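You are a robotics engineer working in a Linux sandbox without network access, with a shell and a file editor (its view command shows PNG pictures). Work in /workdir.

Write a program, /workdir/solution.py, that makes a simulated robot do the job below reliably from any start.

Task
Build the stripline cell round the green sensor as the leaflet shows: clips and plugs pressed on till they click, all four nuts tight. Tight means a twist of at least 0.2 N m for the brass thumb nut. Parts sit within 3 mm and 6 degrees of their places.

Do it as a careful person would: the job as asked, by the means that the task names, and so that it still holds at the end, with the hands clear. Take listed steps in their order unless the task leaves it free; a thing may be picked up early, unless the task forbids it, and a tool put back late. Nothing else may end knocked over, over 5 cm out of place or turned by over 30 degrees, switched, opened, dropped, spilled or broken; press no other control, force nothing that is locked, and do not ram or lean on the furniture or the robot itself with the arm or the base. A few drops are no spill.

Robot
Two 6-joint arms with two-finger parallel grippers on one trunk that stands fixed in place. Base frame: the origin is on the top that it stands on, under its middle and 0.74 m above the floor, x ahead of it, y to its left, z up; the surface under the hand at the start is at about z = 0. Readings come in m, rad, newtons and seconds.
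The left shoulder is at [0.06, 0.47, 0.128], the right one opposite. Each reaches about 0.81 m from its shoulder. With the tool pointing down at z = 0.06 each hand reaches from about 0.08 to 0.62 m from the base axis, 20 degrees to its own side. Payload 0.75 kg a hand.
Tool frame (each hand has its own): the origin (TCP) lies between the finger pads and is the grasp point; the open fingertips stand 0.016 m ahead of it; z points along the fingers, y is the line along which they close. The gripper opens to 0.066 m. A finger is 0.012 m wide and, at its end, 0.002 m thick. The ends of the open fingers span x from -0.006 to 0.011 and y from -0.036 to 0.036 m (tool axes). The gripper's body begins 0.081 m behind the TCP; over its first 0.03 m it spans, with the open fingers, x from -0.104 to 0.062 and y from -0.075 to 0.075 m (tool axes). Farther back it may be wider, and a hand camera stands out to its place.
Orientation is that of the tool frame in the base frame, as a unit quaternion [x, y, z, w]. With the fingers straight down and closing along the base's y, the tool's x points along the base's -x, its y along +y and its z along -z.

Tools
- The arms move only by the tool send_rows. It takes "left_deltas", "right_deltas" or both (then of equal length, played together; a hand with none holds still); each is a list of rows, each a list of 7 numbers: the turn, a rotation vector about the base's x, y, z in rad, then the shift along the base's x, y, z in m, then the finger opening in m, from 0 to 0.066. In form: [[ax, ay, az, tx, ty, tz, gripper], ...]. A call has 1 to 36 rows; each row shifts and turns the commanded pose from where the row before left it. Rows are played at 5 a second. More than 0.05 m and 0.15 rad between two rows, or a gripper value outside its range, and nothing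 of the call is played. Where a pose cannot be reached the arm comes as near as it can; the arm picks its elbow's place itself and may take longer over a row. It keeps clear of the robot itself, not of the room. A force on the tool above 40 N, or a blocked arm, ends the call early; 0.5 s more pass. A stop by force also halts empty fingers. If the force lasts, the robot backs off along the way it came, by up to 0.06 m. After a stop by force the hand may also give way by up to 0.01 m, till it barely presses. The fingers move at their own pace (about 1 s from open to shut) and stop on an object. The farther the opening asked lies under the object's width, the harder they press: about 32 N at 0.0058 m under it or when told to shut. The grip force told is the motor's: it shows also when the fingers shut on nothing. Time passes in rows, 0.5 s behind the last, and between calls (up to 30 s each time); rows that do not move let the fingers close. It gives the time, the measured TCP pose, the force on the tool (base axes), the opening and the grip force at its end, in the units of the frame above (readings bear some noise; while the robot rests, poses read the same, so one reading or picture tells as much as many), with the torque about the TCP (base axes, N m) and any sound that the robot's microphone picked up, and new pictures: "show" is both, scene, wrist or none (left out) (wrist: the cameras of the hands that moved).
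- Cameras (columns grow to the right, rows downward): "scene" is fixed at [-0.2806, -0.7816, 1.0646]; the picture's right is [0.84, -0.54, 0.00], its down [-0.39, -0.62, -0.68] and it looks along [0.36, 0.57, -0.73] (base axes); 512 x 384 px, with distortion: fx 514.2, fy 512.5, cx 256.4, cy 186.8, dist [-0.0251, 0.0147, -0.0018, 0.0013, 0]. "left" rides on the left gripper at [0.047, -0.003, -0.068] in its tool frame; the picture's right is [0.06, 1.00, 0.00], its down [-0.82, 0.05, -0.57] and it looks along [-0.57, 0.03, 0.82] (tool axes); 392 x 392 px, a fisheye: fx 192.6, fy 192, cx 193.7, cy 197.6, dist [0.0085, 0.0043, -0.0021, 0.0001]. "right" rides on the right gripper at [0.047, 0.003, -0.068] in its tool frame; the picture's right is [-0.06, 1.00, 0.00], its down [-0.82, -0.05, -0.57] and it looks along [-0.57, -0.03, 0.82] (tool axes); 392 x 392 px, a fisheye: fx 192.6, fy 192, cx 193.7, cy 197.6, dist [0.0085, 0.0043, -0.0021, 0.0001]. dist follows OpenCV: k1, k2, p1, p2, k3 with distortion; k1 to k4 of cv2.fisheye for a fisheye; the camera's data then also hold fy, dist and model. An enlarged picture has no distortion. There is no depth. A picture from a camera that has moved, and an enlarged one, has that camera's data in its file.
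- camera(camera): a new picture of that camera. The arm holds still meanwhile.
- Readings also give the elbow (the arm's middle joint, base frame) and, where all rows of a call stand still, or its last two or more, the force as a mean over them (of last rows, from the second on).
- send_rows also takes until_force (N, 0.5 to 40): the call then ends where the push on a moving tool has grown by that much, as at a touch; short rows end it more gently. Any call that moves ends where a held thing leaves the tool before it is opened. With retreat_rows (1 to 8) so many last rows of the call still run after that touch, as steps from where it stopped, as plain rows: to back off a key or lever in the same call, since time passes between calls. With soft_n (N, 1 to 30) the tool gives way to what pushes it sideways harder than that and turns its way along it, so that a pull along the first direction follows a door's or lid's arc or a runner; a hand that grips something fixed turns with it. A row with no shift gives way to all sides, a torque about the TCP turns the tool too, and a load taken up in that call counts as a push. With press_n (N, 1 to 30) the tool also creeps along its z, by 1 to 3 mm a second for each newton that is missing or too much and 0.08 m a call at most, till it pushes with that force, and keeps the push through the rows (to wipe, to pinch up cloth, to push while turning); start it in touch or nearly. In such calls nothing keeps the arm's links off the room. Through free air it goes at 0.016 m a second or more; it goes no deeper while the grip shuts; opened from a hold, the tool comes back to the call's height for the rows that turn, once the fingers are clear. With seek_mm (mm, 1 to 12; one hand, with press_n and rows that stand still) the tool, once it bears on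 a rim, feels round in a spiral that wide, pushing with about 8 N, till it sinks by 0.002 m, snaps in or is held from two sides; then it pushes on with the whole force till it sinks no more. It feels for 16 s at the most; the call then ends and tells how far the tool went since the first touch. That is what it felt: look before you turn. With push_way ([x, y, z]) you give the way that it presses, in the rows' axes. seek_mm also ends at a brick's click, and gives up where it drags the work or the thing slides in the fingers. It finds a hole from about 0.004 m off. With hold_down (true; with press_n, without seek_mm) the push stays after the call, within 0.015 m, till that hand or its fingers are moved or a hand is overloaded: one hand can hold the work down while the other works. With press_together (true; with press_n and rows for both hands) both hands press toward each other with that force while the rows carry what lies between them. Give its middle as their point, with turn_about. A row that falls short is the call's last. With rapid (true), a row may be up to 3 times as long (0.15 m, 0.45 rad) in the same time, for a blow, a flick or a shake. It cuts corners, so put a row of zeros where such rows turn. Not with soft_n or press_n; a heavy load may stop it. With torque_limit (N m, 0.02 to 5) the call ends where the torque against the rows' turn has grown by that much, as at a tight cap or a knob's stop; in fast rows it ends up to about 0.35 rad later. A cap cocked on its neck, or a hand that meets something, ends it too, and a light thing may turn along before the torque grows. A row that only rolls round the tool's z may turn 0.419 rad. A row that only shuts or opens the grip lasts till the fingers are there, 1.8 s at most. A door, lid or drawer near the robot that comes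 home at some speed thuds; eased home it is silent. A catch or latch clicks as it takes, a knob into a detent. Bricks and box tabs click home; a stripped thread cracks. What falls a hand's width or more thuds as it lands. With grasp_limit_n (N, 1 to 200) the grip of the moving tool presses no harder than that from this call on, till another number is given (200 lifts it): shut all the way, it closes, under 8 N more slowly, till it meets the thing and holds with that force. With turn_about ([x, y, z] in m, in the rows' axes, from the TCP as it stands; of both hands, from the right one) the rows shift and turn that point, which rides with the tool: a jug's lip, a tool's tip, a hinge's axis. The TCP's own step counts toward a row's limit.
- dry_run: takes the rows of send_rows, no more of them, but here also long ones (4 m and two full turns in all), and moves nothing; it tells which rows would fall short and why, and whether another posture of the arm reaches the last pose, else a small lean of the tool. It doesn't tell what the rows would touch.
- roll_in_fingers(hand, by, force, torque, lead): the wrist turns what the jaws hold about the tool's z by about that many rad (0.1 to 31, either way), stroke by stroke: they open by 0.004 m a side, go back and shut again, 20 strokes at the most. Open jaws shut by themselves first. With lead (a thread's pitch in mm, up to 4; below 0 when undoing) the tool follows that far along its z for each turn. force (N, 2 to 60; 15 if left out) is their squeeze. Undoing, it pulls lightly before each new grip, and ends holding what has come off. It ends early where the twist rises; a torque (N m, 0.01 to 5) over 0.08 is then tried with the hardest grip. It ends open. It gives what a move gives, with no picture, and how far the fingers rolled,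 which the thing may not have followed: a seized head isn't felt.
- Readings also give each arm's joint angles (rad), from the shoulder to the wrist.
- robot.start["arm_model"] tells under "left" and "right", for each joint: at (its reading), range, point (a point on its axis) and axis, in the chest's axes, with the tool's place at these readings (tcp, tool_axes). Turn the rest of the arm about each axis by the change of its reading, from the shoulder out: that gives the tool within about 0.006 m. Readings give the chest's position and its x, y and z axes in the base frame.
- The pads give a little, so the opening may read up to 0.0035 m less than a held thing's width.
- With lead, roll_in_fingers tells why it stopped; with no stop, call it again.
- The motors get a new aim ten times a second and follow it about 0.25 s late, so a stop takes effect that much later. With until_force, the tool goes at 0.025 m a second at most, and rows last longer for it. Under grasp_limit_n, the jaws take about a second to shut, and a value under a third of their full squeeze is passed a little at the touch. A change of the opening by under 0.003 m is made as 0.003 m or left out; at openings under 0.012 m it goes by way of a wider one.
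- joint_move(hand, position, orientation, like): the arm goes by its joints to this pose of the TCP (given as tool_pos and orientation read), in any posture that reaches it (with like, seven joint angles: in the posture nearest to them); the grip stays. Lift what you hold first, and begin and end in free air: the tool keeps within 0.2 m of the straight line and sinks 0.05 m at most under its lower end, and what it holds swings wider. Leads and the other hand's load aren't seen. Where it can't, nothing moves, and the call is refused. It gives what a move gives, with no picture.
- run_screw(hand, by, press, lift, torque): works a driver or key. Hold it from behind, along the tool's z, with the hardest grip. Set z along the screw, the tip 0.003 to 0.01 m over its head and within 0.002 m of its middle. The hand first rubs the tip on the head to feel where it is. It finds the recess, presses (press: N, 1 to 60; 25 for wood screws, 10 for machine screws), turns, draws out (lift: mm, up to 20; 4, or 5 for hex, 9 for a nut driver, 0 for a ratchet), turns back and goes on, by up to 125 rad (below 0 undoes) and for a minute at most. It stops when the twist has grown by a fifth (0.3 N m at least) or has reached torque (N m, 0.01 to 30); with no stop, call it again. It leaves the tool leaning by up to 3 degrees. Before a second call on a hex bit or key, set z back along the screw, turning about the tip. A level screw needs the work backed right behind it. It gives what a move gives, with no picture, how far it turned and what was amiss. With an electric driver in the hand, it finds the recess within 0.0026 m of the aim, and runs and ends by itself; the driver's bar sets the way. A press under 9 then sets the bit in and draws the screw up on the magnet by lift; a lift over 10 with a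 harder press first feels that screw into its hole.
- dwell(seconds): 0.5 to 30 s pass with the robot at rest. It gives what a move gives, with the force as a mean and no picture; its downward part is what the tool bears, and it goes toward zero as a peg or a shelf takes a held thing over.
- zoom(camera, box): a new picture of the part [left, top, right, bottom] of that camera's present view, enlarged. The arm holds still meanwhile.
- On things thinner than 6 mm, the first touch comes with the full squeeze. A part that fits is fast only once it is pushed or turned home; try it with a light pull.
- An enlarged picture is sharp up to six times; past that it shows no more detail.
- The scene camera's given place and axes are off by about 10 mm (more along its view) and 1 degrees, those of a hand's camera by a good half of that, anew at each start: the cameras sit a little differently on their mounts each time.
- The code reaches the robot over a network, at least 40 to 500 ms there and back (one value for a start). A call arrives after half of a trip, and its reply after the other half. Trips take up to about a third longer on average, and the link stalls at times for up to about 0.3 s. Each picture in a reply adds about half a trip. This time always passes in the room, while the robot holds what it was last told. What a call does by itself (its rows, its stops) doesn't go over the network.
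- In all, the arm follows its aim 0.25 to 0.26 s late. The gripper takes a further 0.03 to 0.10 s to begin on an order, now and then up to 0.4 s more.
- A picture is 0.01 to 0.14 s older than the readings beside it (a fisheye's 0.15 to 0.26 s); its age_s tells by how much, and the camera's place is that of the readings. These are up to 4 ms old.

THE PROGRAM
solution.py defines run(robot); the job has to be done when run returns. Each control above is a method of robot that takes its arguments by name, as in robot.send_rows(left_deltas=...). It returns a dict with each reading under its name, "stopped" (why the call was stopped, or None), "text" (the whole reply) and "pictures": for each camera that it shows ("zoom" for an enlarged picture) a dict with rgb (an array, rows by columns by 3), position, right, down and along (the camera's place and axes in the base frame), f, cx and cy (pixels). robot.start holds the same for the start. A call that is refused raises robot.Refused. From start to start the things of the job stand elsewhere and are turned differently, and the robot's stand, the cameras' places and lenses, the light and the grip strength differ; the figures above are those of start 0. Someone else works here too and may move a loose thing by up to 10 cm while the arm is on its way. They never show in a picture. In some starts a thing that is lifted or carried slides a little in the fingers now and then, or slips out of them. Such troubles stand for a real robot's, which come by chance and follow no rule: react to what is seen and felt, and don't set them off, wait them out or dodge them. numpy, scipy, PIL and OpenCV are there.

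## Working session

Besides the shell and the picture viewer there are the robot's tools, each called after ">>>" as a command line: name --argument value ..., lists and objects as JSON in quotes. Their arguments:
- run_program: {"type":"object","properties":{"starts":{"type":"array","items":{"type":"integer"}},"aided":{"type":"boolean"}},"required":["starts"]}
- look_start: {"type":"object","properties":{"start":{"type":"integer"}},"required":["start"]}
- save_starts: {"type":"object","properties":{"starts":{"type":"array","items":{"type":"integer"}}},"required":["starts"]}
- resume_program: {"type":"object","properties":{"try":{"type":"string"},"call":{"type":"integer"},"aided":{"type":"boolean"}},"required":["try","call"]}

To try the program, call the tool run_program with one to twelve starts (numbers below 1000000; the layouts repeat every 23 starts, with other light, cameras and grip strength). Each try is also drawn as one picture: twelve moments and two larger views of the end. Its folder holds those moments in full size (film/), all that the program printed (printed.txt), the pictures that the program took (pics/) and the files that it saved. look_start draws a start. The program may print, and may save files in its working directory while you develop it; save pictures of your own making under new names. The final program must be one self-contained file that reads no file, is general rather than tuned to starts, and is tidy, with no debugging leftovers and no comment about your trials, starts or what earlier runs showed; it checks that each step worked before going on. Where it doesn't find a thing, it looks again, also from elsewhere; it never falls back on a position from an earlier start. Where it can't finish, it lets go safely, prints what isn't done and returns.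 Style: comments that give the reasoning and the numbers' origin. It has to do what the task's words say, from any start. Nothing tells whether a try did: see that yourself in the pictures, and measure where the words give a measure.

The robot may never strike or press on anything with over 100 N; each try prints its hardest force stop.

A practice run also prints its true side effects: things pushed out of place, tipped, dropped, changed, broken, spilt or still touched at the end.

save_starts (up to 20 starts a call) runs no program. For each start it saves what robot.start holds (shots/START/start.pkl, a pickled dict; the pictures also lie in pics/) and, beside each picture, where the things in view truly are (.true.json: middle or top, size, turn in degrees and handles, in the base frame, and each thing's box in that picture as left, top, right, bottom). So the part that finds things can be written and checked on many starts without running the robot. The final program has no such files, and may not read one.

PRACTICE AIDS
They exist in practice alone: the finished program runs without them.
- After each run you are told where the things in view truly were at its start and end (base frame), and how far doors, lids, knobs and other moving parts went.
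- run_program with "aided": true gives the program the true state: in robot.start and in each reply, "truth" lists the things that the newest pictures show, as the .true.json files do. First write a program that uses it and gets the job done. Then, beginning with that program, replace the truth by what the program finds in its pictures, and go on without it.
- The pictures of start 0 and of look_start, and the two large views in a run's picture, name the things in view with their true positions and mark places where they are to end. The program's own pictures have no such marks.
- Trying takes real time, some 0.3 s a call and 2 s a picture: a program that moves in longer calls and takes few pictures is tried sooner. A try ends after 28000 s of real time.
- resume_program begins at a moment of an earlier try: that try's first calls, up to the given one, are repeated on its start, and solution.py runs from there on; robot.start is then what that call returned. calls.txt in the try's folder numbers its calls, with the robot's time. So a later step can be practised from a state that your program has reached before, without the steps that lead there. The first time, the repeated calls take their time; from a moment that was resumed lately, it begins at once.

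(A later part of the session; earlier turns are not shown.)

```bash
cd /workdir && cat src/10_geom.py src/20_cam.py src/30_solids.py src/35_parts.py
```

```text
import copy
import functools
import itertools
import re

import numpy as np
import cv2
from scipy import ndimage
from scipy.spatial import ConvexHull
from scipy.spatial.transform import Rotation


# ---------------------------------------------------------------------------------------------
# Poses are 4 x 4 matrices, alone or stacked. Lengths are in metres and angles in radians.

X, Y, Z = np.eye(3)
MM, DEG = 0.001, np.pi / 180
AROUND = np.vstack([np.eye(3), -np.eye(3)])
norm = np.linalg.norm


def unit(v):
    v = np.asarray(v, float)
    return v / np.maximum(norm(v, axis=-1, keepdims=True), 1e-12)


def turn(vector):
    return Rotation.from_rotvec(np.array(vector, float).reshape(-1, 3)).as_matrix().reshape(np.shape(vector) + (3,))


def about(axis, angle):
    return turn(np.multiply.outer(angle, axis))


def frame(R=np.eye(3), p=np.zeros(3)):
    T = np.zeros(np.broadcast_shapes(np.shape(R)[:-2], np.shape(p)[:-1]) + (4, 4))
    T[..., :3, :3], T[..., :3, 3], T[..., 3, 3] = R, p, 1
    return T


def flat(x, y, z=0.0, yaw=0.0):
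    return frame(about(Z, yaw), [x, y, z])


def inverse(T):
    back = np.swapaxes(T[..., :3, :3], -1, -2)
    return frame(back, -(back @ T[..., :3, 3:])[..., 0])


def apply(T, points):
    shift = T[..., None, :3, 3] if T.ndim > 2 else T[:3, 3]
    return np.asarray(points, float) @ np.swapaxes(T[..., :3, :3], -1, -2) + shift


def shifted(T, step):
    return frame(T[..., :3, :3], T[..., :3, 3] + step)


def nudged(T, step):
    """T moved by (shift, rotation vector about its own origin), both in the outer frame's axes."""
    return frame(turn(step[..., 3:]) @ T[..., :3, :3], T[..., :3, 3] + step[..., :3])


def gap(A, B):
    """The step for which nudged(B, step) is A."""
    R = A[..., :3, :3] @ np.swapaxes(B[..., :3, :3], -1, -2)
    return np.concatenate([A[..., :3, 3] - B[..., :3, 3], Rotation.from_matrix(R).as_rotvec()], -1)


def yaw_of(T):
    return np.arctan2(T[1, 0], T[0, 0])


def wrap(angle, period=2 * np.pi):
    return (angle + period / 2) % period - period / 2


def angle_between(a, b):
    return np.arctan2(norm(np.cross(a, b), axis=-1), np.sum(np.multiply(a, b), -1))


def swing(a, b):
    """The shortest rotation that takes direction a to direction b."""
    axis = np.cross(unit(a), unit(b))
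    if norm(axis) < 1e-9:
        axis = np.cross(a, [0.6, 0.8, 0.01])
    return about(unit(axis), angle_between(a, b))


def certainty(*sigmas):
    """Information matrix of independent errors."""
    return np.diag(1 / np.hstack(sigmas) ** 2)


def derivative(function, x, h=1e-6):
    """The function's value at x and its Jacobian there."""
    value = function(x)
    return value, np.stack([(function(x + h * e) - value) / h for e in np.eye(len(x))], -1)


def told_pose(data):
    """Where a picture's data say that its camera was."""
    u, _, vt = np.linalg.svd(np.array([data["right"], data["down"], data["along"]], float).T)
    return frame(u @ vt, data["position"])


class Picture:
    """One picture with its lens. Points are given in the camera's own axes (right, down, along)."""

    def __init__(self, data):
        self.rgb = data["rgb"]
        self.f = np.array([data["f"], data.get("fy", data["f"])], float)
        self.c = np.array([data["cx"], data["cy"]], float)
        self.model = data.get("model")
        self.dist = data.get("dist")
        self.size = np.array(self.rgb.shape[1::-1])
        smooth = cv2.GaussianBlur(self.rgb.astype(np.float32), (0, 0), 0.7)
        self.soft = np.sqrt(smooth + 4)                  # the root evens out the grain of dark and bright things
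        # Red and blue against green, and green itself. In logarithms, exposure and colour cast only shift these;
        # the 12 keeps the grain of black things from counting as colour.
        self.hue = np.log(smooth + 12) @ np.float32([[1, 0, 0], [-1, -1, 1], [0, 1, 0]])

    @property
    def grid(self):
        return np.indices(self.size[::-1])[::-1].transpose(1, 2, 0)

    def _bend(self, t):
        k, t2 = self.dist, t * t
        return 1 + t2 * (k[0] + t2 * (k[1] + t2 * (k[2] + t2 * k[3])))

    def _radial(self, x):
        k1, k2, p1, p2, k3 = self.dist
        a, b = x[..., 0], x[..., 1]
        r2 = np.minimum(a * a + b * b, 2.0)
        g = 1 + r2 * (k1 + r2 * (k2 + r2 * k3))
        return np.stack([a * g + 2 * p1 * a * b + p2 * (r2 + 2 * a * a),
                         b * g + p1 * (r2 + 2 * b * b) + 2 * p2 * a * b], -1)

    def pixel(self, q):
        if self.model == "fisheye":
            r = np.hypot(q[..., 0], q[..., 1]) + 1e-12
            t = np.minimum(np.arctan2(r, q[..., 2]), 1.7)
            x = q[..., :2] * (t * self._bend(t) / r)[..., None]
        else:
            x = q[..., :2] / np.maximum(q[..., 2:], 1e-4)
            if self.model == "radial":
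                x = self._radial(x)
        return x * self.f + self.c

    def ray(self, uv):
        x = (np.asarray(uv, float) - self.c) / self.f
        if self.model == "fisheye":
            bent = norm(x, axis=-1) + 1e-12
            t = bent
            for _ in range(5):
                t = bent / self._bend(t)
            return np.concatenate([x * (np.sin(t) / bent)[..., None], np.cos(t)[..., None]], -1)
        if self.model == "radial":
            seen = x
            for _ in range(5):
                x = x + seen - self._radial(x)
        return unit(np.concatenate([x, np.ones_like(x[..., :1])], -1))

    def shows(self, uv, margin=3):
        inside = np.all((uv >= margin) & (uv <= self.size - 1 - margin), axis=-1)
        if self.model == "fisheye":                      # the corners lie outside the image circle
            inside &= norm(uv - self.c, axis=-1) < 205 - margin
        return inside

    def sample(self, layer, uv):
        uv = np.clip(uv, -10, 2000).astype(np.float32)
        grid = uv.reshape(uv.shape[0], -1, 2)
        out = cv2.remap(layer, grid[..., 0], grid[..., 1], cv2.INTER_LINEAR, borderMode=cv2.BORDER_REPLICATE)
        return out.reshape(uv.shape[:-1] + layer.shape[2:])


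# Each material's typical look (8-bit RGB), then the mean and spread of its hue less that of the blue bench top.
LOOKS = dict(table=((72, 110, 165), (0.01, -0.01, -0.05), (0.05, 0.05, 0.25)),
             grey=((185, 192, 198), (0.26, -0.28, 0.33), (0.07, 0.09, 0.3)),
             black=((30, 32, 36), (0.22, -0.2, -0.9), (0.1, 0.11, 0.35)),
             wood=((185, 165, 120), (0.4, -0.56, 0.33), (0.04, 0.05, 0.2)),
             brass=((175, 140, 45), (0.46, -0.92, 0.2), (0.07, 0.14, 0.35)),
             copper=((215, 125, 70), (0.7, -0.68, 0), (0.08, 0.12, 0.3)),
             green=((50, 160, 85), (-0.45, -0.72, 0.25), (0.15, 0.12, 0.35)),
             red=((200, 45, 45), (1.27, -0.35, -0.5), (0.25, 0.1, 0.4)),
             blue=((40, 90, 205), (-0.23, 0.26, -0.05), (0.08, 0.07, 0.35)))
MATERIALS = list(LOOKS)
TONES, HUES, HUE_SPREADS = (np.float32(column) for column in zip(*LOOKS.values()))
TONES = np.sqrt(TONES + 4)
TABLE, GREY, BLACK, WOOD = range(4)


def spaced(length, step, least=2):
    n = max(least, int(round(length / step)))
    return (np.arange(n) + 0.5) / n


def edge(points, tangent, face, other, eye, bevel=0.0):
    """Rows of (point, tangent, outward direction, point without bevel) along the edge between two faces."""
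    outward, shown = unit(face + other), points
    if bevel:
        core = points - bevel * (face + other)
        across = unit(np.cross(tangent, core - eye))
        shown = core + bevel * across * np.sign(np.sum(across * outward, -1, keepdims=True))
    return np.hstack(np.broadcast_arrays(shown, tangent, outward, points))


class Convex:
    """A convex solid, given by its corners. It hides what lies behind it, and shows no edges."""

    def __init__(self, colour, corners):
        self.colour = MATERIALS.index(colour)
        self.corners = np.asarray(corners, float)
        self.planes = np.unique(ConvexHull(self.corners).equations.round(9), axis=0)

    def hit(self, eye, rays):
        """How far along each ray the solid begins (inf for a miss)."""
        toward = rays @ self.planes[:, :3].T
        toward = np.where(np.abs(toward) < 1e-12, 1e-12, toward)
        t = -(self.planes[:, :3] @ eye + self.planes[:, 3]) / toward
        enter = np.where(toward < 0, t, -np.inf).max(-1)
        leave = np.where(toward > 0, t, np.inf).min(-1)
        return np.where((enter < leave) & (enter > 0), enter, np.inf)

    def edges(self, eye, step):
        return []


class Slab(Convex):
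    """A convex outline (counterclockwise) drawn up from z0 to z1."""

    def __init__(self, colour, outline, z0, z1, foot=True, bevel=0.0):
        self.outline, self.z0, self.z1, self.foot, self.bevel = np.asarray(outline, float), z0, z1, foot, bevel
        super().__init__(colour, [[x, y, z] for x, y in self.outline for z in (z0, z1)])

    def edges(self, eye, step):
        found = []
        ring = np.c_[self.outline, np.zeros(len(self.outline))]
        along = unit(np.roll(ring, -1, 0) - ring)
        outward = np.cross(along, Z)
        facing = np.einsum("ij,ij->i", eye - ring, outward) > 0

        def line(a, b, faces, seen):
            if seen[0] ^ seen[1] or (seen[0] and not self.bevel):      # a rounded edge shows only in outline
                length = norm(b - a) - 2 * self.bevel
                points = a + unit(b - a) * (self.bevel + length * spaced(length, step, 1)[:, None])
                found.append(edge(points, unit(b - a), *faces, eye, self.bevel))
        for i, (a, b) in enumerate(zip(ring, np.roll(ring, -1, 0))):
            line(a + Z * self.z1, b + Z * self.z1, (outward[i], Z), (facing[i], eye[2] > self.z1))
            if self.foot:
                line(a + Z * self.z0, b + Z * self.z0, (outward[i], -Z), (facing[i], eye[2] < self.z0))
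            if facing[i] != facing[i - 1] and self.z1 - self.z0 > 2 * step:
                line(a + Z * self.z0, a + Z * self.z1, (outward[i], outward[i - 1]), (True, False))
        return found


def box(colour, x0, x1, y0, y1, z0, z1, **options):
    return Slab(colour, [(x0, y0), (x1, y0), (x1, y1), (x0, y1)], z0, z1, **options)


class Round:
    """An upright cylinder; with z0 equal to z1, a flat disc (a painted ring, the mouth of a hole)."""

    def __init__(self, colour, radius, z0, z1, x=0.0, y=0.0, foot=True, bevel=0.0):
        self.colour = MATERIALS.index(colour)
        self.radius, self.z0, self.z1, self.at = radius, z0, z1, np.array([x, y, 0.0])
        self.foot, self.bevel = foot, bevel
        ring = [(np.cos(a), np.sin(a)) for a in np.arange(12) * np.pi / 6]
        self.corners = np.array([[x + radius * c, y + radius * s, z] for c, s in ring for z in (z0, z1)])

    def hit(self, eye, rays):
        e = eye - self.at
        a = rays[..., 0] ** 2 + rays[..., 1] ** 2 + 1e-15
        b = rays[..., 0] * e[0] + rays[..., 1] * e[1]
        square = b * b - a * (e[0] ** 2 + e[1] ** 2 - self.radius ** 2)
        root = np.sqrt(np.maximum(square, 0))
        dz = np.where(np.abs(rays[..., 2]) < 1e-12, 1e-12, rays[..., 2])
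        t0, t1 = (self.z0 - 2e-5 - e[2]) / dz, (self.z1 + 2e-5 - e[2]) / dz
        enter = np.maximum((-b - root) / a, np.minimum(t0, t1))
        leave = np.minimum((-b + root) / a, np.maximum(t0, t1))
        return np.where((square > 0) & (enter < leave) & (enter > 0), enter, np.inf)

    def edges(self, eye, step):
        e = eye - self.at
        a = 2 * np.pi * spaced(2 * np.pi * self.radius, step, 8)
        out = np.c_[np.cos(a), np.sin(a), 0 * a]
        side_seen = out @ e > self.radius

        def rim(chosen, z, up, bevel=0.0):
            o = out[chosen]
            return edge(self.at + self.radius * o + Z * z, np.cross(Z, o), o, Z * up, eye, bevel)
        if self.z0 == self.z1:
            return [rim(a > 0, self.z0, np.sign(e[2] - self.z0))]
        top_seen = e[2] > self.z1
        found = [rim(side_seen ^ top_seen if self.bevel else side_seen | top_seen, self.z1, 1, self.bevel)]
        if self.foot:
            found.append(rim(side_seen | (e[2] < self.z0), self.z0, -1))
        far = np.hypot(e[0], e[1])
        if far > 1.2 * self.radius:
            length = self.z1 - self.z0 - self.bevel
            for side in (-1, 1):
                o = about(Z, side * np.arccos(self.radius / far)) @ (e * [1, 1, 0]) / far
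                points = self.at + self.radius * o + Z * (self.z0 + length * spaced(length, step)[:, None])
                found.append(edge(points, Z, o, o, eye))
        return found


class Body:
    """Solids that share a pose."""

    def __init__(self, solids, pose):
        self.solids, self.pose = solids, pose
        self.own_corners = np.vstack([solid.corners for solid in solids])
        self.own_middle = (self.own_corners.min(0) + self.own_corners.max(0)) / 2
        self.radius = 1.04 * norm(self.own_corners - self.own_middle, axis=1).max()

    @property
    def at(self):
        return self.pose[:3, 3]

    @property
    def middle(self):
        return apply(self.pose, self.own_middle)

    @property
    def corners(self):
        return apply(self.pose, self.own_corners)

    def moved(self, pose):
        twin = copy.copy(self)
        twin.pose = pose
        return twin

    def edges(self, eye, step):
        """Edge samples in the outer frame: points, tangents, outward directions, and the sharp edges' points."""
        own = apply(inverse(self.pose), eye)
        rows = np.vstack([row for solid in self.solids for row in solid.edges(own, step)])
        R = self.pose[:3, :3]
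        return apply(self.pose, rows[:, :3]), rows[:, 3:6] @ R.T, rows[:, 6:9] @ R.T, apply(self.pose, rows[:, 9:])


def cast(bodies, eye, rays):
    """Distance, material and index of the body that each ray meets first (-1: none)."""
    depth = np.full(rays.shape[:-1], np.inf)
    material = np.zeros(rays.shape[:-1], int)
    which = np.full(rays.shape[:-1], -1)
    for i, body in enumerate(bodies):
        toward = body.middle - eye
        spare = toward @ toward - body.radius ** 2
        near = rays @ toward > (np.sqrt(spare) if spare > 0 else -np.inf)
        if near.any():
            own_eye, own_rays = apply(inverse(body.pose), eye), rays[near] @ body.pose[:3, :3]
            hits = np.array([solid.hit(own_eye, own_rays) for solid in body.solids])
            first = hits.min(0) < depth[near]
            near[near] = first
            depth[near], which[near] = hits.min(0)[first], i
            material[near] = np.array([solid.colour for solid in body.solids])[hits.argmin(0)[first]]
    return depth, material, which


# ---------------------------------------------------------------------------------------------
# The kit and the hand. Their measures (in mm) were taken from enlarged pictures.

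def rod(colour, radius, z0, z1, x=0, y=0, bevel=0, **options):
    return Round(colour, *np.array([radius, z0, z1, x, y]) * MM, bevel=bevel * MM, **options)


def block(colour, xs, ys, zs, bevel=0, **options):
    return box(colour, *np.r_[sorted(xs), sorted(ys), sorted(zs)] * MM, bevel=bevel * MM, **options)


def hole(radius, z, x=0, y=0):
    """The mouth of a hole: a dark disc just off the face that it is in."""
    z += 0.05 if z > 0 else -0.05
    return rod("black", radius, z, z, x, y)


def surface(solids, step):
    """Points all over the solids, about `step` apart."""
    points = []
    for solid in solids:
        for triangle in solid.corners[ConvexHull(solid.corners).simplices]:
            n = int(2 * np.ptp(triangle, axis=0).max() / step) + 1
            points.append(np.array([(a, b, n - a - b) for a in range(n + 1) for b in range(n + 1 - a)]) / n @ triangle)
    points = np.vstack(points)
    sparse = points[np.unique(points // step, axis=0, return_index=True)[1]]
    return np.vstack([sparse] + [solid.corners for solid in solids])


# The plate's frame has x across the plate, y along it toward the blue jack, and its origin on the top face.
PLATE_TOP = 12 * MM
JACK_Y, PIN_Y, STUD_X, STUD_Y = 140, 90, 56, 52
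JACK_H, PIN_H, STUD_H = 12.5, 45, 88
SIGNS = (1, -1)
PINS = [(0, s * PIN_Y) for s in SIGNS]
STUDS = [(u * STUD_X, s * STUD_Y) for s in SIGNS for u in SIGNS]

PLATE = [block("grey", (-75, 75), (-165, 165), (-8, 0), foot=False)]
PLATE += [rod("grey", 3, 0, STUD_H, x, y, bevel=1.5) for x, y in STUDS]
for s, colour in zip(SIGNS, ("blue", "red")):
    PLATE += [rod(colour, 16, 0.7, 0.7, 0, s * JACK_Y), rod("grey", 9, 0, JACK_H, 0, s * JACK_Y, foot=False),
              hole(4, JACK_H, 0, s * JACK_Y), rod("brass", 3, 0, PIN_H, 0, s * PIN_Y, bevel=1.2),
              block("grey", (-22.3, 22.3), (s * 29.5, s * 32.3), (0, 5), foot=False)]
    PLATE += [block("grey", (u * 19.5, u * 22.3), (s * 12, s * 29.5), (0, 5), foot=False) for u in SIGNS]

UPRIGHT, INVERTED, LYING = np.eye(3), about(Y, np.pi), about(Y, np.pi / 2)


class Kind:
    """A sort of part. Its frame stands on the face that it is seated on, with z up as it is built in.

    The pads close on its `width`, `hold` above that face. `rests` are the ways in which it can lie loose.
    `seats` are its places on the plate, and it first meets its pin, stud or socket `entry` above them.
    """

    def __init__(self, name, colour, solids, width, hold, rests, seats, entry):
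        self.name, self.colour, self.solids, self.rests = name, MATERIALS.index(colour), solids, rests
        self.width, self.hold, self.entry = width * MM, hold * MM, entry * MM
        self.seats = [frame(p=np.array(seat) * MM) for seat in seats]
        self.round = isinstance(solids[0], Round)
        self.points = surface([solid for solid in solids if solid.z1 > solid.z0], 8 * MM)
        self.large = np.ptp(solids[0].corners) > 0.15


def tube(radius, length, bore):
    return [rod("grey", radius, 0, length), hole(bore, 0), hole(bore, length)]


def plug(colour, length, y):
    solids = [rod(colour, 8.3, 11, length, bevel=1.5, foot=False), rod("grey", 9.2, 0, 11), rod("grey", 3.1, -8.3, 0)]
    return Kind(f"{colour} plug", colour, solids, 16.6, 20, ANY_WAY, [(0, y, JACK_H)], 8.3)


ANY_WAY = [UPRIGHT, LYING, INVERTED]
STRIP_OUTLINE = np.array([(10, -100), (24, -60), (24, 60), (10, 100), (-10, 100), (-24, 60), (-24, -60), (-10, -100)])
SENSOR = Kind("sensor", "green", [block("green", (-18, 18), (-28, 28), (0, 18), bevel=2)],
              36, 12, [UPRIGHT], [(0, 0, 0)], 5)
INSULATOR = Kind("insulator", "grey", tube(10, 34, 3.25),
                 20, 22, [UPRIGHT, LYING], [(x, y, 0) for x, y in PINS], PIN_H)
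STRIP = Kind("strip", "copper", [Slab("copper", STRIP_OUTLINE * MM, 0, 2 * MM)] + [hole(3.4, 2, x, y) for x, y in PINS],
             48, 1.5, [UPRIGHT], [(0, 0, 34)], PIN_H - 34)
CLIP = Kind("clip", "black", [rod("black", 8, 0, 15, bevel=2), hole(3.1, 0)],
            16, 8.5, ANY_WAY, [(x, y, 36) for x, y in PINS], PIN_H - 36)
PILLAR = Kind("pillar", "grey", tube(9, 72, 3.4),
              18, 58, [UPRIGHT, LYING], [(x, y, 0) for x, y in STUDS], STUD_H)
ROOF = Kind("roof", "black", [block("grey", (-70, 70), (-100, 100), (0, 3)),
                              block("black", (-8.5, 8.5), (-24.5, 24.5), (3, 27), bevel=2)]
            + [hole(3.5, 3, x, y) for x, y in STUDS], 17, 14, [UPRIGHT], [(0, 0, 72)], STUD_H - 72)
NUT = Kind("nut", "brass", [rod("brass", 12.75, 6, 17), rod("brass", 8, 0, 6), hole(3.3, 0), hole(3.3, 17)],
           25.5, 11, ANY_WAY, [(x, y, 75) for x, y in STUDS], STUD_H - 75)
BLUE_PLUG, RED_PLUG = plug("blue", 40, JACK_Y), plug("red", 30, -JACK_Y)
STEPS = [SENSOR, INSULATOR, STRIP, CLIP, PILLAR, ROOF, NUT, BLUE_PLUG, RED_PLUG]       # the leaflet's order
# This grey block is no part of the cell, but unless it is known it can be taken for pillars on their sides.
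HOLDER = Kind("holder", "grey", [block("grey", (-18, 18), (-45, 45), (0, 12))] + [hole(3.7, 12, 0, s * 25) for s in SIGNS],
              36, 0, [UPRIGHT], [(0, 0, 0)], 0)
PEG = [rod("grey", 3, 0, 28)]                            # what a pillar stands on in its rack

# A finger's corners in the tool frame, with y counted from the tip of its pad: its end, its root and its carriage.
FINGER = [np.array([(-1.5, 0, 16), (6, 0, 16), (8.5, 1.6, 16), (-1.5, 2, 16),
                    (-25.5, 6.7, -50), (-25.5, 26, -45), (21, 26, -45), (21, 6.7, -50), (16.6, 19.8, -25)]) * MM,
          block("black", (-28, 28), (7, 26), (-50, -45)).corners, block("black", (-18, 18), (7, 26), (-81, -45)).corners]
# The rest of the hand: its rail, its motor, and a camera on either side.
PALM = [block("black", *sides) for sides in (((-22, 22), (-72, 72), (-103, -81)), ((-30, 30), (-20, 20), (-135, -100)),
                                             ((-104, -55), (-21, 21), (-140, -100)), ((20, 62), (-8, 8), (-100, -81)),
                                             ((43, 62), (-8, 8), (-88, -66)))]


@functools.lru_cache(None)
def fingers(width):
    """Both fingers at this opening (mm), 0.7 mm thicker all round: no edge that near to them can be trusted."""
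    skin = 0.7 * MM * AROUND
    return [Convex("black", ((corners[:, None] + skin).reshape(-1, 3) + Y * width * MM / 2) * [1, s, 1])
            for corners in FINGER for s in SIGNS]


FINGER_POINTS = surface([Convex("black", FINGER[0])], 5 * MM)
CARRIAGE_POINTS = surface([Convex("black", corners) for corners in FINGER[1:]], 10 * MM)
PALM_POINTS = surface(PALM, 10 * MM)


def hand_points(opening):
    """Points on the fingers, and on the rest of the hand."""
    slim, bulky = (np.vstack([(points + Y * opening / 2) * [1, s, 1] for s in SIGNS])
                   for points in (FINGER_POINTS, CARRIAGE_POINTS))
    return slim, np.vstack([bulky, PALM_POINTS])


# The robot's own fixed parts: the camera mast, whose pole leans back, and the arms' feet.
STAND = [Body([rod("grey", 50, 0, 48), rod("black", 38, 48, 105)], frame()),
         Body([rod("black", 23, z, z + 25) for z in range(0, 400, 25)], frame(about(Y, -20 * DEG), [0, 0, 0.09]))]
STAND += [Body([rod("black", 105, 0, 15), rod("black", 68, 15, 170), block("black", (-200, 0), (-50, 50), (0, 70))],
               flat(0.06, s * 0.47)) for s in SIGNS]

# The leaflet is an A3 sheet that leans back on a wedge; the bench's back wall stands just behind it.
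EASEL = [Convex("grey", [(x, y, z) for x, z in ((-0.006, 0), (0.15, 0), (0.135, 0.265)) for y in (-0.213, 0.213)])]
WALL = [block("grey", (160, 400), (-700, 700), (0, 700))]
LEAFLET_LEAN = frame(about(Y, -62.5 * DEG))
```

```bash
cd /workdir && cat src/38_view.py src/40_fit.py src/50_kin.py
```

```text
class View(Picture):
    """A picture from a hand's camera, with the place of that camera and of the fingers."""

    def __init__(self, data, arm):
        super().__init__(data)
        self.q, self.tool, self.mount, self.table_hue = arm.q, arm.pose, arm.mount, arm.table_hue
        self.fingers = fingers(round(2 * arm.width / MM) / 2)
        self.masked = None, None

    @property
    def camera(self):
        return self.tool @ self.mount

    @property
    def eye(self):
        return self.camera[:3, 3]

    @property
    def hand(self):
        return Body(self.fingers, self.tool)

    def odds(self):
        """How likely each pixel is to show each material."""
        off = np.stack([np.square((self.hue - self.table_hue - mean) / spread).sum(-1)
                        for mean, spread in zip(HUES, HUE_SPREADS)], -1)
        fit = (1 + off / 8) ** -5                        # long tails, for highlights and shadows
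        return fit / fit.sum(-1, keepdims=True)

    def project(self, points):
        return self.pixel(apply(inverse(self.camera), points))

    def sight(self, uv):
        return self.ray(uv) @ self.camera[:3, :3].T

    def on_level(self, uv, z):
        rays = self.sight(uv)
        return self.eye + rays * ((z - self.eye[2]) / np.minimum(rays[..., 2:], -1e-3))

    def scale(self, point):
        """Pixels for each metre at this point."""
        return self.f[0] / max(norm(point - self.eye), 0.05)

    def near(self, points):
        """Which points are close enough, and seen steeply enough, for a part there to be made out."""
        return norm(points - self.eye, axis=-1) < min(0.45, 1.8 * self.eye[2])

    def covered(self, bodies, grow=0):
        """The pixels that these bodies or the fingers take up, or that lie outside the lens's circle."""
        coarse = self.grid[::2, ::2] + 0.5
        mask = (cast(bodies + [self.hand], self.eye, self.sight(coarse))[2] >= 0) | ~self.shows(coarse, 0)
        mask = cv2.resize(mask.astype(np.uint8), self.size.tolist(), interpolation=cv2.INTER_NEAREST)
        return cv2.dilate(mask, np.ones((2 * grow + 1,) * 2)) > 0

    def at(self, layer, uv):
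        """The layer's values at the nearest pixels."""
        u, v = np.moveaxis(np.clip(np.rint(uv), 0, self.size - 1).astype(int), -1, 0)
        return layer[v, u]

    def clear_of(self, bodies, points):
        """Which of the points are in the picture, with neither these bodies nor the fingers before them."""
        ahead = points - self.eye
        unhidden = cast(bodies + [self.hand], self.eye, unit(ahead))[0] > norm(ahead, axis=-1) - 0.3 * MM
        return unhidden & self.shows(self.project(points))


# ---------------------------------------------------------------------------------------------
# Fitting models to the edges in pictures

class Outline:
    """Where the targets' visible edges should lie in a view, and the materials to both sides of each."""

    def __init__(self, view, targets, others=None, pitch=4.0):
        eye = view.eye
        rows = [body.edges(eye, pitch / view.scale(body.middle)) for body in targets]
        p, t, out, sharp = (np.concatenate(column) for column in zip(*rows))
        uv = view.project(p)
        tangent = view.project(p + 1e-4 * t) - uv
        keep = norm(tangent, axis=1) * norm(p - eye, axis=1) > 0.15e-4 * view.f[0]      # not seen end on
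        tangent = unit(tangent)
        normal = np.c_[-tangent[:, 1], tangent[:, 0]]
        # One ray tells whether the edge is hidden, and one to each side what it should look like.
        sight = sharp + 2e-4 * out - eye
        rays = np.stack([unit(sight)] + [view.sight(view.project(sharp) + s * normal) for s in (-1.5, 1.5)])
        depth, material, _ = cast(targets, eye, rays)
        keep &= depth[0] > norm(sight, axis=1) - 3e-4
        self.whole = int(keep.sum())
        if others is not None:
            far, behind, _ = cast(others + [view.hand], eye, rays)
            keep &= view.shows(uv) & (far > norm(sight, axis=1) - 3e-4).all(0)
            material = np.where(far < depth, behind, material)
        self.p, self.uv, self.tangent, self.normal = p[keep], uv[keep], tangent[keep], normal[keep]
        self.materials = material[1:, keep].T
        self.count = int(keep.sum())


class Trace(Outline):
    """An outline with the picture's contrast across each of its edges."""
    STEP = 0.5                                           # px between the samples of a profile

    def __init__(self, view, targets, others, reach, pitch=4.0):
        super().__init__(view, targets, others, pitch)
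        self.offsets = np.arange(-reach, reach + 1e-6, self.STEP)
        # How many pixels an edge moves across itself for each metre that its point moves.
        self.slope = np.stack([np.sum((view.project(self.p + 1e-5 * d) - self.uv) * self.normal, 1)
                               for d in (X, Y, Z)], 1) / 1e-5
        self.contrast = self._contrast(view) if self.count else np.zeros((0, len(self.offsets)))

    def _contrast(self, view):
        across = np.r_[self.offsets[0] - self.STEP, self.offsets, self.offsets[-1] + self.STEP]
        grid = self.uv[:, None] + across[:, None] * self.normal[:, None]
        beyond = view.at(view.odds, grid[:, [0, -1]])    # where nothing known lies behind, it may be a tray
        sides = np.where((self.materials == TABLE) & (beyond[..., WOOD] > beyond[..., TABLE]), WOOD, self.materials)
        profile = np.mean([view.sample(view.soft, grid + s * self.tangent[:, None]) for s in (-1.2, 0, 1.2)], 0)
        change = (profile[:, 2:] - profile[:, :-2]) / (2 * self.STEP)

        def stress_hue(v):                               # shading changes brightness, but hardly the hue
            return v - 0.5 * v.mean(-1, keepdims=True)

        change = stress_hue(change)
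        expected = stress_hue(TONES[sides[:, 1]] - TONES[sides[:, 0]])
        along = np.einsum("ijk,ik->ij", change, unit(expected))
        telling = norm(expected, axis=1) > 2.5
        size = np.where(telling[:, None], np.maximum(along, 0), 0.7 * norm(change, axis=-1))
        return size * view.shows(grid[:, 1:-1], 1)

    def match(self, guess, spread):
        """Where each edge most likely lies (px from its model), given a guess, and how far to trust it."""
        c = self.contrast
        padded = np.pad(c, ((0, 0), (1, 1)), mode="edge")
        left, right = padded[:, :-2], padded[:, 2:]
        peak = (c > left) & (c >= right)
        place = self.offsets + self.STEP * np.clip(0.5 * (left - right) / np.minimum(left - 2 * c + right, -1e-9), -1, 1)
        strength = peak * c ** 2 / (c ** 2 + 0.25 ** 2) * c / (c.max(1, keepdims=True) + 1e-9)
        odds = strength * np.exp(-0.5 * ((place - guess[:, None]) / spread) ** 2)
        total = odds.sum(1)
        return (odds * place).sum(1) / (total + 1e-12), total / (total + 0.15)

    def jacobian(self, origin):
        """Edge shift for a (shift, turn about origin) of the model."""
        return np.c_[self.slope, np.cross(self.p - origin, self.slope)]


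def solve_edges(traces, jacobians, prior, offset, spreads):
    """Most likely step of the unknowns, their information matrix and each edge's trust.

    `prior` is the information on the unknowns and `offset` how far they already are from its mean.
    The match window narrows from round to round, so that wrong edges drop out.
    """
    step = np.zeros(len(offset))
    for spread in spreads:
        info, pull, trusts = prior.copy(), -prior @ offset, []
        for trace, J in zip(traces, jacobians):
            place, trust = trace.match(J @ step, spread)
            weight = trust / max(1.0, spread) ** 2
            info = info + J.T @ (J * weight[:, None])
            pull = pull + J.T @ (weight * place)
            trusts.append(trust)
        step = np.linalg.solve(info, pull)
    return step, info, np.concatenate(trusts)


def narrowing(reach):
    """Match windows (px) for round after round, from `reach` down to under a pixel."""
    rounds = []
    while reach > 1.2:
        rounds.append(reach * np.array([1, 0.8, 0.65, 0.55, 0.5]))
        reach /= 2
    return rounds + [np.array([1.2, 1, 0.8, 0.8])]


def fit_body(views, body, others, prior, reach, mean=None):
    """The body where its edges fit the views, the information on its middle's pose, and the edges' mean trust.

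    `prior` is the information on the pose `mean` beforehand, and `reach` (m) how far off an edge may be.
    """
    to_middle = frame(p=body.own_middle)
    mean = (body.pose if mean is None else mean) @ to_middle
    scales = np.array([view.scale(body.middle) for view in views])
    for spreads in narrowing(reach * scales.max()):
        traces = [Trace(view, [body], others, 2 * spreads[0] * scale / scales.max() + 1, max(4, spreads[0]))
                  for view, scale in zip(views, scales)]
        step, info, trust = solve_edges(traces, [trace.jacobian(body.middle) for trace in traces], prior,
                                        gap(body.pose @ to_middle, mean), spreads)
        body = body.moved(nudged(body.pose @ to_middle, step) @ inverse(to_middle))
    return body, info, trust.sum() / (len(trust) + 5)


def colour_match(view, body, others):
    """How well the picture has the body's colours where it should show, and what share of it does show."""
    corners = view.project(body.corners)
    uv = np.stack(np.meshgrid(*np.linspace(corners.min(0), corners.max(0), 24).T), -1).reshape(-1, 2)
    rays = view.sight(uv)
    depth, material, which = cast([body], view.eye, rays)
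    shown = (depth < cast(others + [view.hand], view.eye, rays)[0]) & view.shows(uv)
    if not shown.any():
        return 0.0, 0.0
    odds = view.at(view.odds, uv[shown] + AROUND[:, None, :2]).max(0)       # blur mixes the colours at a rim
    return odds[np.arange(shown.sum()), material[shown]].mean(), shown.sum() / (which == 0).sum()


def boundary(view, inner, outer, materials, same=False):
    """How well pairs of pixels show the given materials inside and something else outside.

    Another shade of the same material counts by half, unless that is the `same` that should lie behind.
    """
    def odds(uv):
        return np.take_along_axis(view.at(view.odds, uv), np.broadcast_to(materials, uv.shape[:-1])[..., None], -1)[..., 0]
    contrast = np.square(view.at(view.soft, inner) - view.at(view.soft, outer)).sum(-1)
    return odds(inner) * np.maximum(1 - odds(outer), (1 if same else 0.5) * contrast / (contrast + 1))


def slide(view, body, shifts, margin, unknown, ground):
    """How well the body's outline fits when moved by each of the shifts, judged `margin` px to both sides of it."""
    outline = Outline(view, [body], pitch=max(2 * margin, 3))
    rim = (outline.materials == TABLE).sum(1) == 1
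    inward = outline.normal[rim] * np.where(outline.materials[rim, 0] == TABLE, margin, -margin)[:, None]
    inner, outer = (outline.uv[rim] + s * inward + shifts[:, None] for s in SIGNS)
    blind = view.at(unknown, inner) | view.at(unknown, outer) | ~view.shows(inner, 0)
    return np.where(blind, 0.3, boundary(view, inner, outer, outline.materials[rim].max(1), ground == GREY)).mean(1)


# ---------------------------------------------------------------------------------------------
# Kinematics

JOINTS = [0, 1, 3, 4, 5, 6]                              # the third of the seven readings is no joint


class Chain:
    """The arm as its motors know it: waist, shoulder, elbow, and a wrist whose three axes meet."""

    def __init__(self, model, chest):
        shoulder, elbow, wrist = np.array(model["point"])[[1, 3, 5]]
        self.shoulder = shoulder + chest
        self.lengths = norm(elbow - shoulder), norm(wrist - elbow), norm(model["tcp"] - wrist)
        self.limits = np.array(model["range"])[JOINTS]
        sense = model["axis"][0][2]                      # the left arm is the right one's mirror image
        self.senses = np.array([sense, 1, 1, sense, 1, sense])
        outward = about(Z, sense * model["at"][0]) @ X
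        self.bend = np.arctan2((elbow - shoulder) @ outward, (elbow - shoulder)[2]) - model["at"][1]

    def links(self, q):
        """Elbow, wrist and tool pose."""
        a = np.moveaxis(q * self.senses, -1, 0)
        waist = about(Z, a[0])
        elbow = self.shoulder + self.lengths[0] * (waist @ about(Y, a[1] + self.bend))[..., 2]
        forearm = waist @ about(Y, a[1] + a[2])
        wrist = elbow + self.lengths[1] * forearm[..., 2]
        R = forearm @ about(Z, a[3]) @ about(Y, a[4]) @ about(Z, a[5])
        return elbow, wrist, frame(R, wrist + self.lengths[2] * R[..., 2])

    def pose(self, q):
        return self.links(q)[2]

    def solve(self, T):
        """Joint angles with the elbow up and the wrist bent down. Out of reach, the elbow is straight."""
        upper, fore, hand = self.lengths
        d = T[..., :3, 3] - hand * T[..., :3, 2] - self.shoulder
        waist, out, far = np.arctan2(d[..., 1], d[..., 0]), np.hypot(d[..., 0], d[..., 1]), norm(d, axis=-1)
        first = np.arctan2(out, d[..., 2]) - np.arccos(np.clip((upper**2 + far**2 - fore**2) / (2 * upper * far), -1, 1))
        second = np.arctan2(out - upper * np.sin(first), d[..., 2] - upper * np.cos(first))
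        W = np.swapaxes(about(Z, waist) @ about(Y, second), -1, -2) @ T[..., :3, :3]
        return self.senses * np.stack([waist, first - self.bend, second - first + self.bend,
                                       np.arctan2(W[..., 1, 2], W[..., 0, 2]), np.arccos(np.clip(W[..., 2, 2], -1, 1)),
                                       np.arctan2(W[..., 2, 1], -W[..., 2, 0])], -1)

    def room(self, q):
        """How far the joints are from their ends, a stretched elbow or a straight wrist (rad; below 0: beyond)."""
        ends = np.minimum(q - self.limits[:, 0], self.limits[:, 1] - q).min(-1) - 0.03
        return np.min([ends, q[..., 2] - self.bend - 0.3, q[..., 4] - 0.3, 2.0 - np.abs(q[..., 3])], 0)

    def refine(self, q, spread, read):
        """Joint angles that are known to within `spread`, refined by a tool pose that was read to 0.1 mm."""
        misses = gap(self.pose(q + 1e-5 * np.eye(7, 6, -1)), read) / np.repeat([0.08 * MM, 0.0008], 3)
        J = (misses[1:] - misses[0]).T / 1e-5
        return q - np.linalg.solve(J.T @ J + np.eye(6) / spread**2, J.T @ misses[0])


class Bent:
    """The arm as it truly is: the chain with its errors, which are learnt from views of the base plate."""
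    # Standard deviations: joint zeros; the base's shift and tilt; joint scales; sag of the shoulder,
    # elbow and wrist for each metre of lever; the hand's shift and turn on the wrist.
    SIGMAS = np.r_[0.03, 0.02, 0.02, 0.07, 0.05, 0.03, [3 * MM] * 3, 0.01, 0.01, 0.001,
                   [0.005] * 5, 0.01, 0.01, 0.02, 0.7 * MM, 0.7 * MM, 1.5 * MM, 0.003, 0.003, 0.001]
    MIDDLE = np.array([1.0, 0.4, 1.2, 0.0, 1.5])        # a posture over the bench

    def __init__(self, chain, errors=np.zeros(len(SIGMAS))):
        self.chain, self.errors = chain, errors
        self.base = nudged(frame(p=chain.shoulder), errors[6:12]) @ frame(p=-chain.shoulder)
        self.hand = nudged(frame(), errors[20:26])

    def _slip(self, q):
        e = self.errors
        slip = np.zeros_like(q) + e[:6]
        slip[..., :5] += e[12:17] * (q[..., :5] - self.MIDDLE)
        pitches = np.stack([q[..., 1] + self.chain.bend, q[..., 1] + q[..., 2], q[..., 1] + q[..., 2] + q[..., 4]], -1)
        levers = np.cumsum((np.sin(pitches) * self.chain.lengths)[..., ::-1], -1)[..., ::-1]
        slip[..., [1, 2, 4]] += e[17:20] * levers
        return slip

    def pose(self, q):
        return self.base @ self.chain.pose(q + self._slip(q)) @ self.hand

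    def solve(self, T):
        true = self.chain.solve(inverse(self.base) @ T @ inverse(self.hand))
        return true - self._slip(true - self._slip(true))
```

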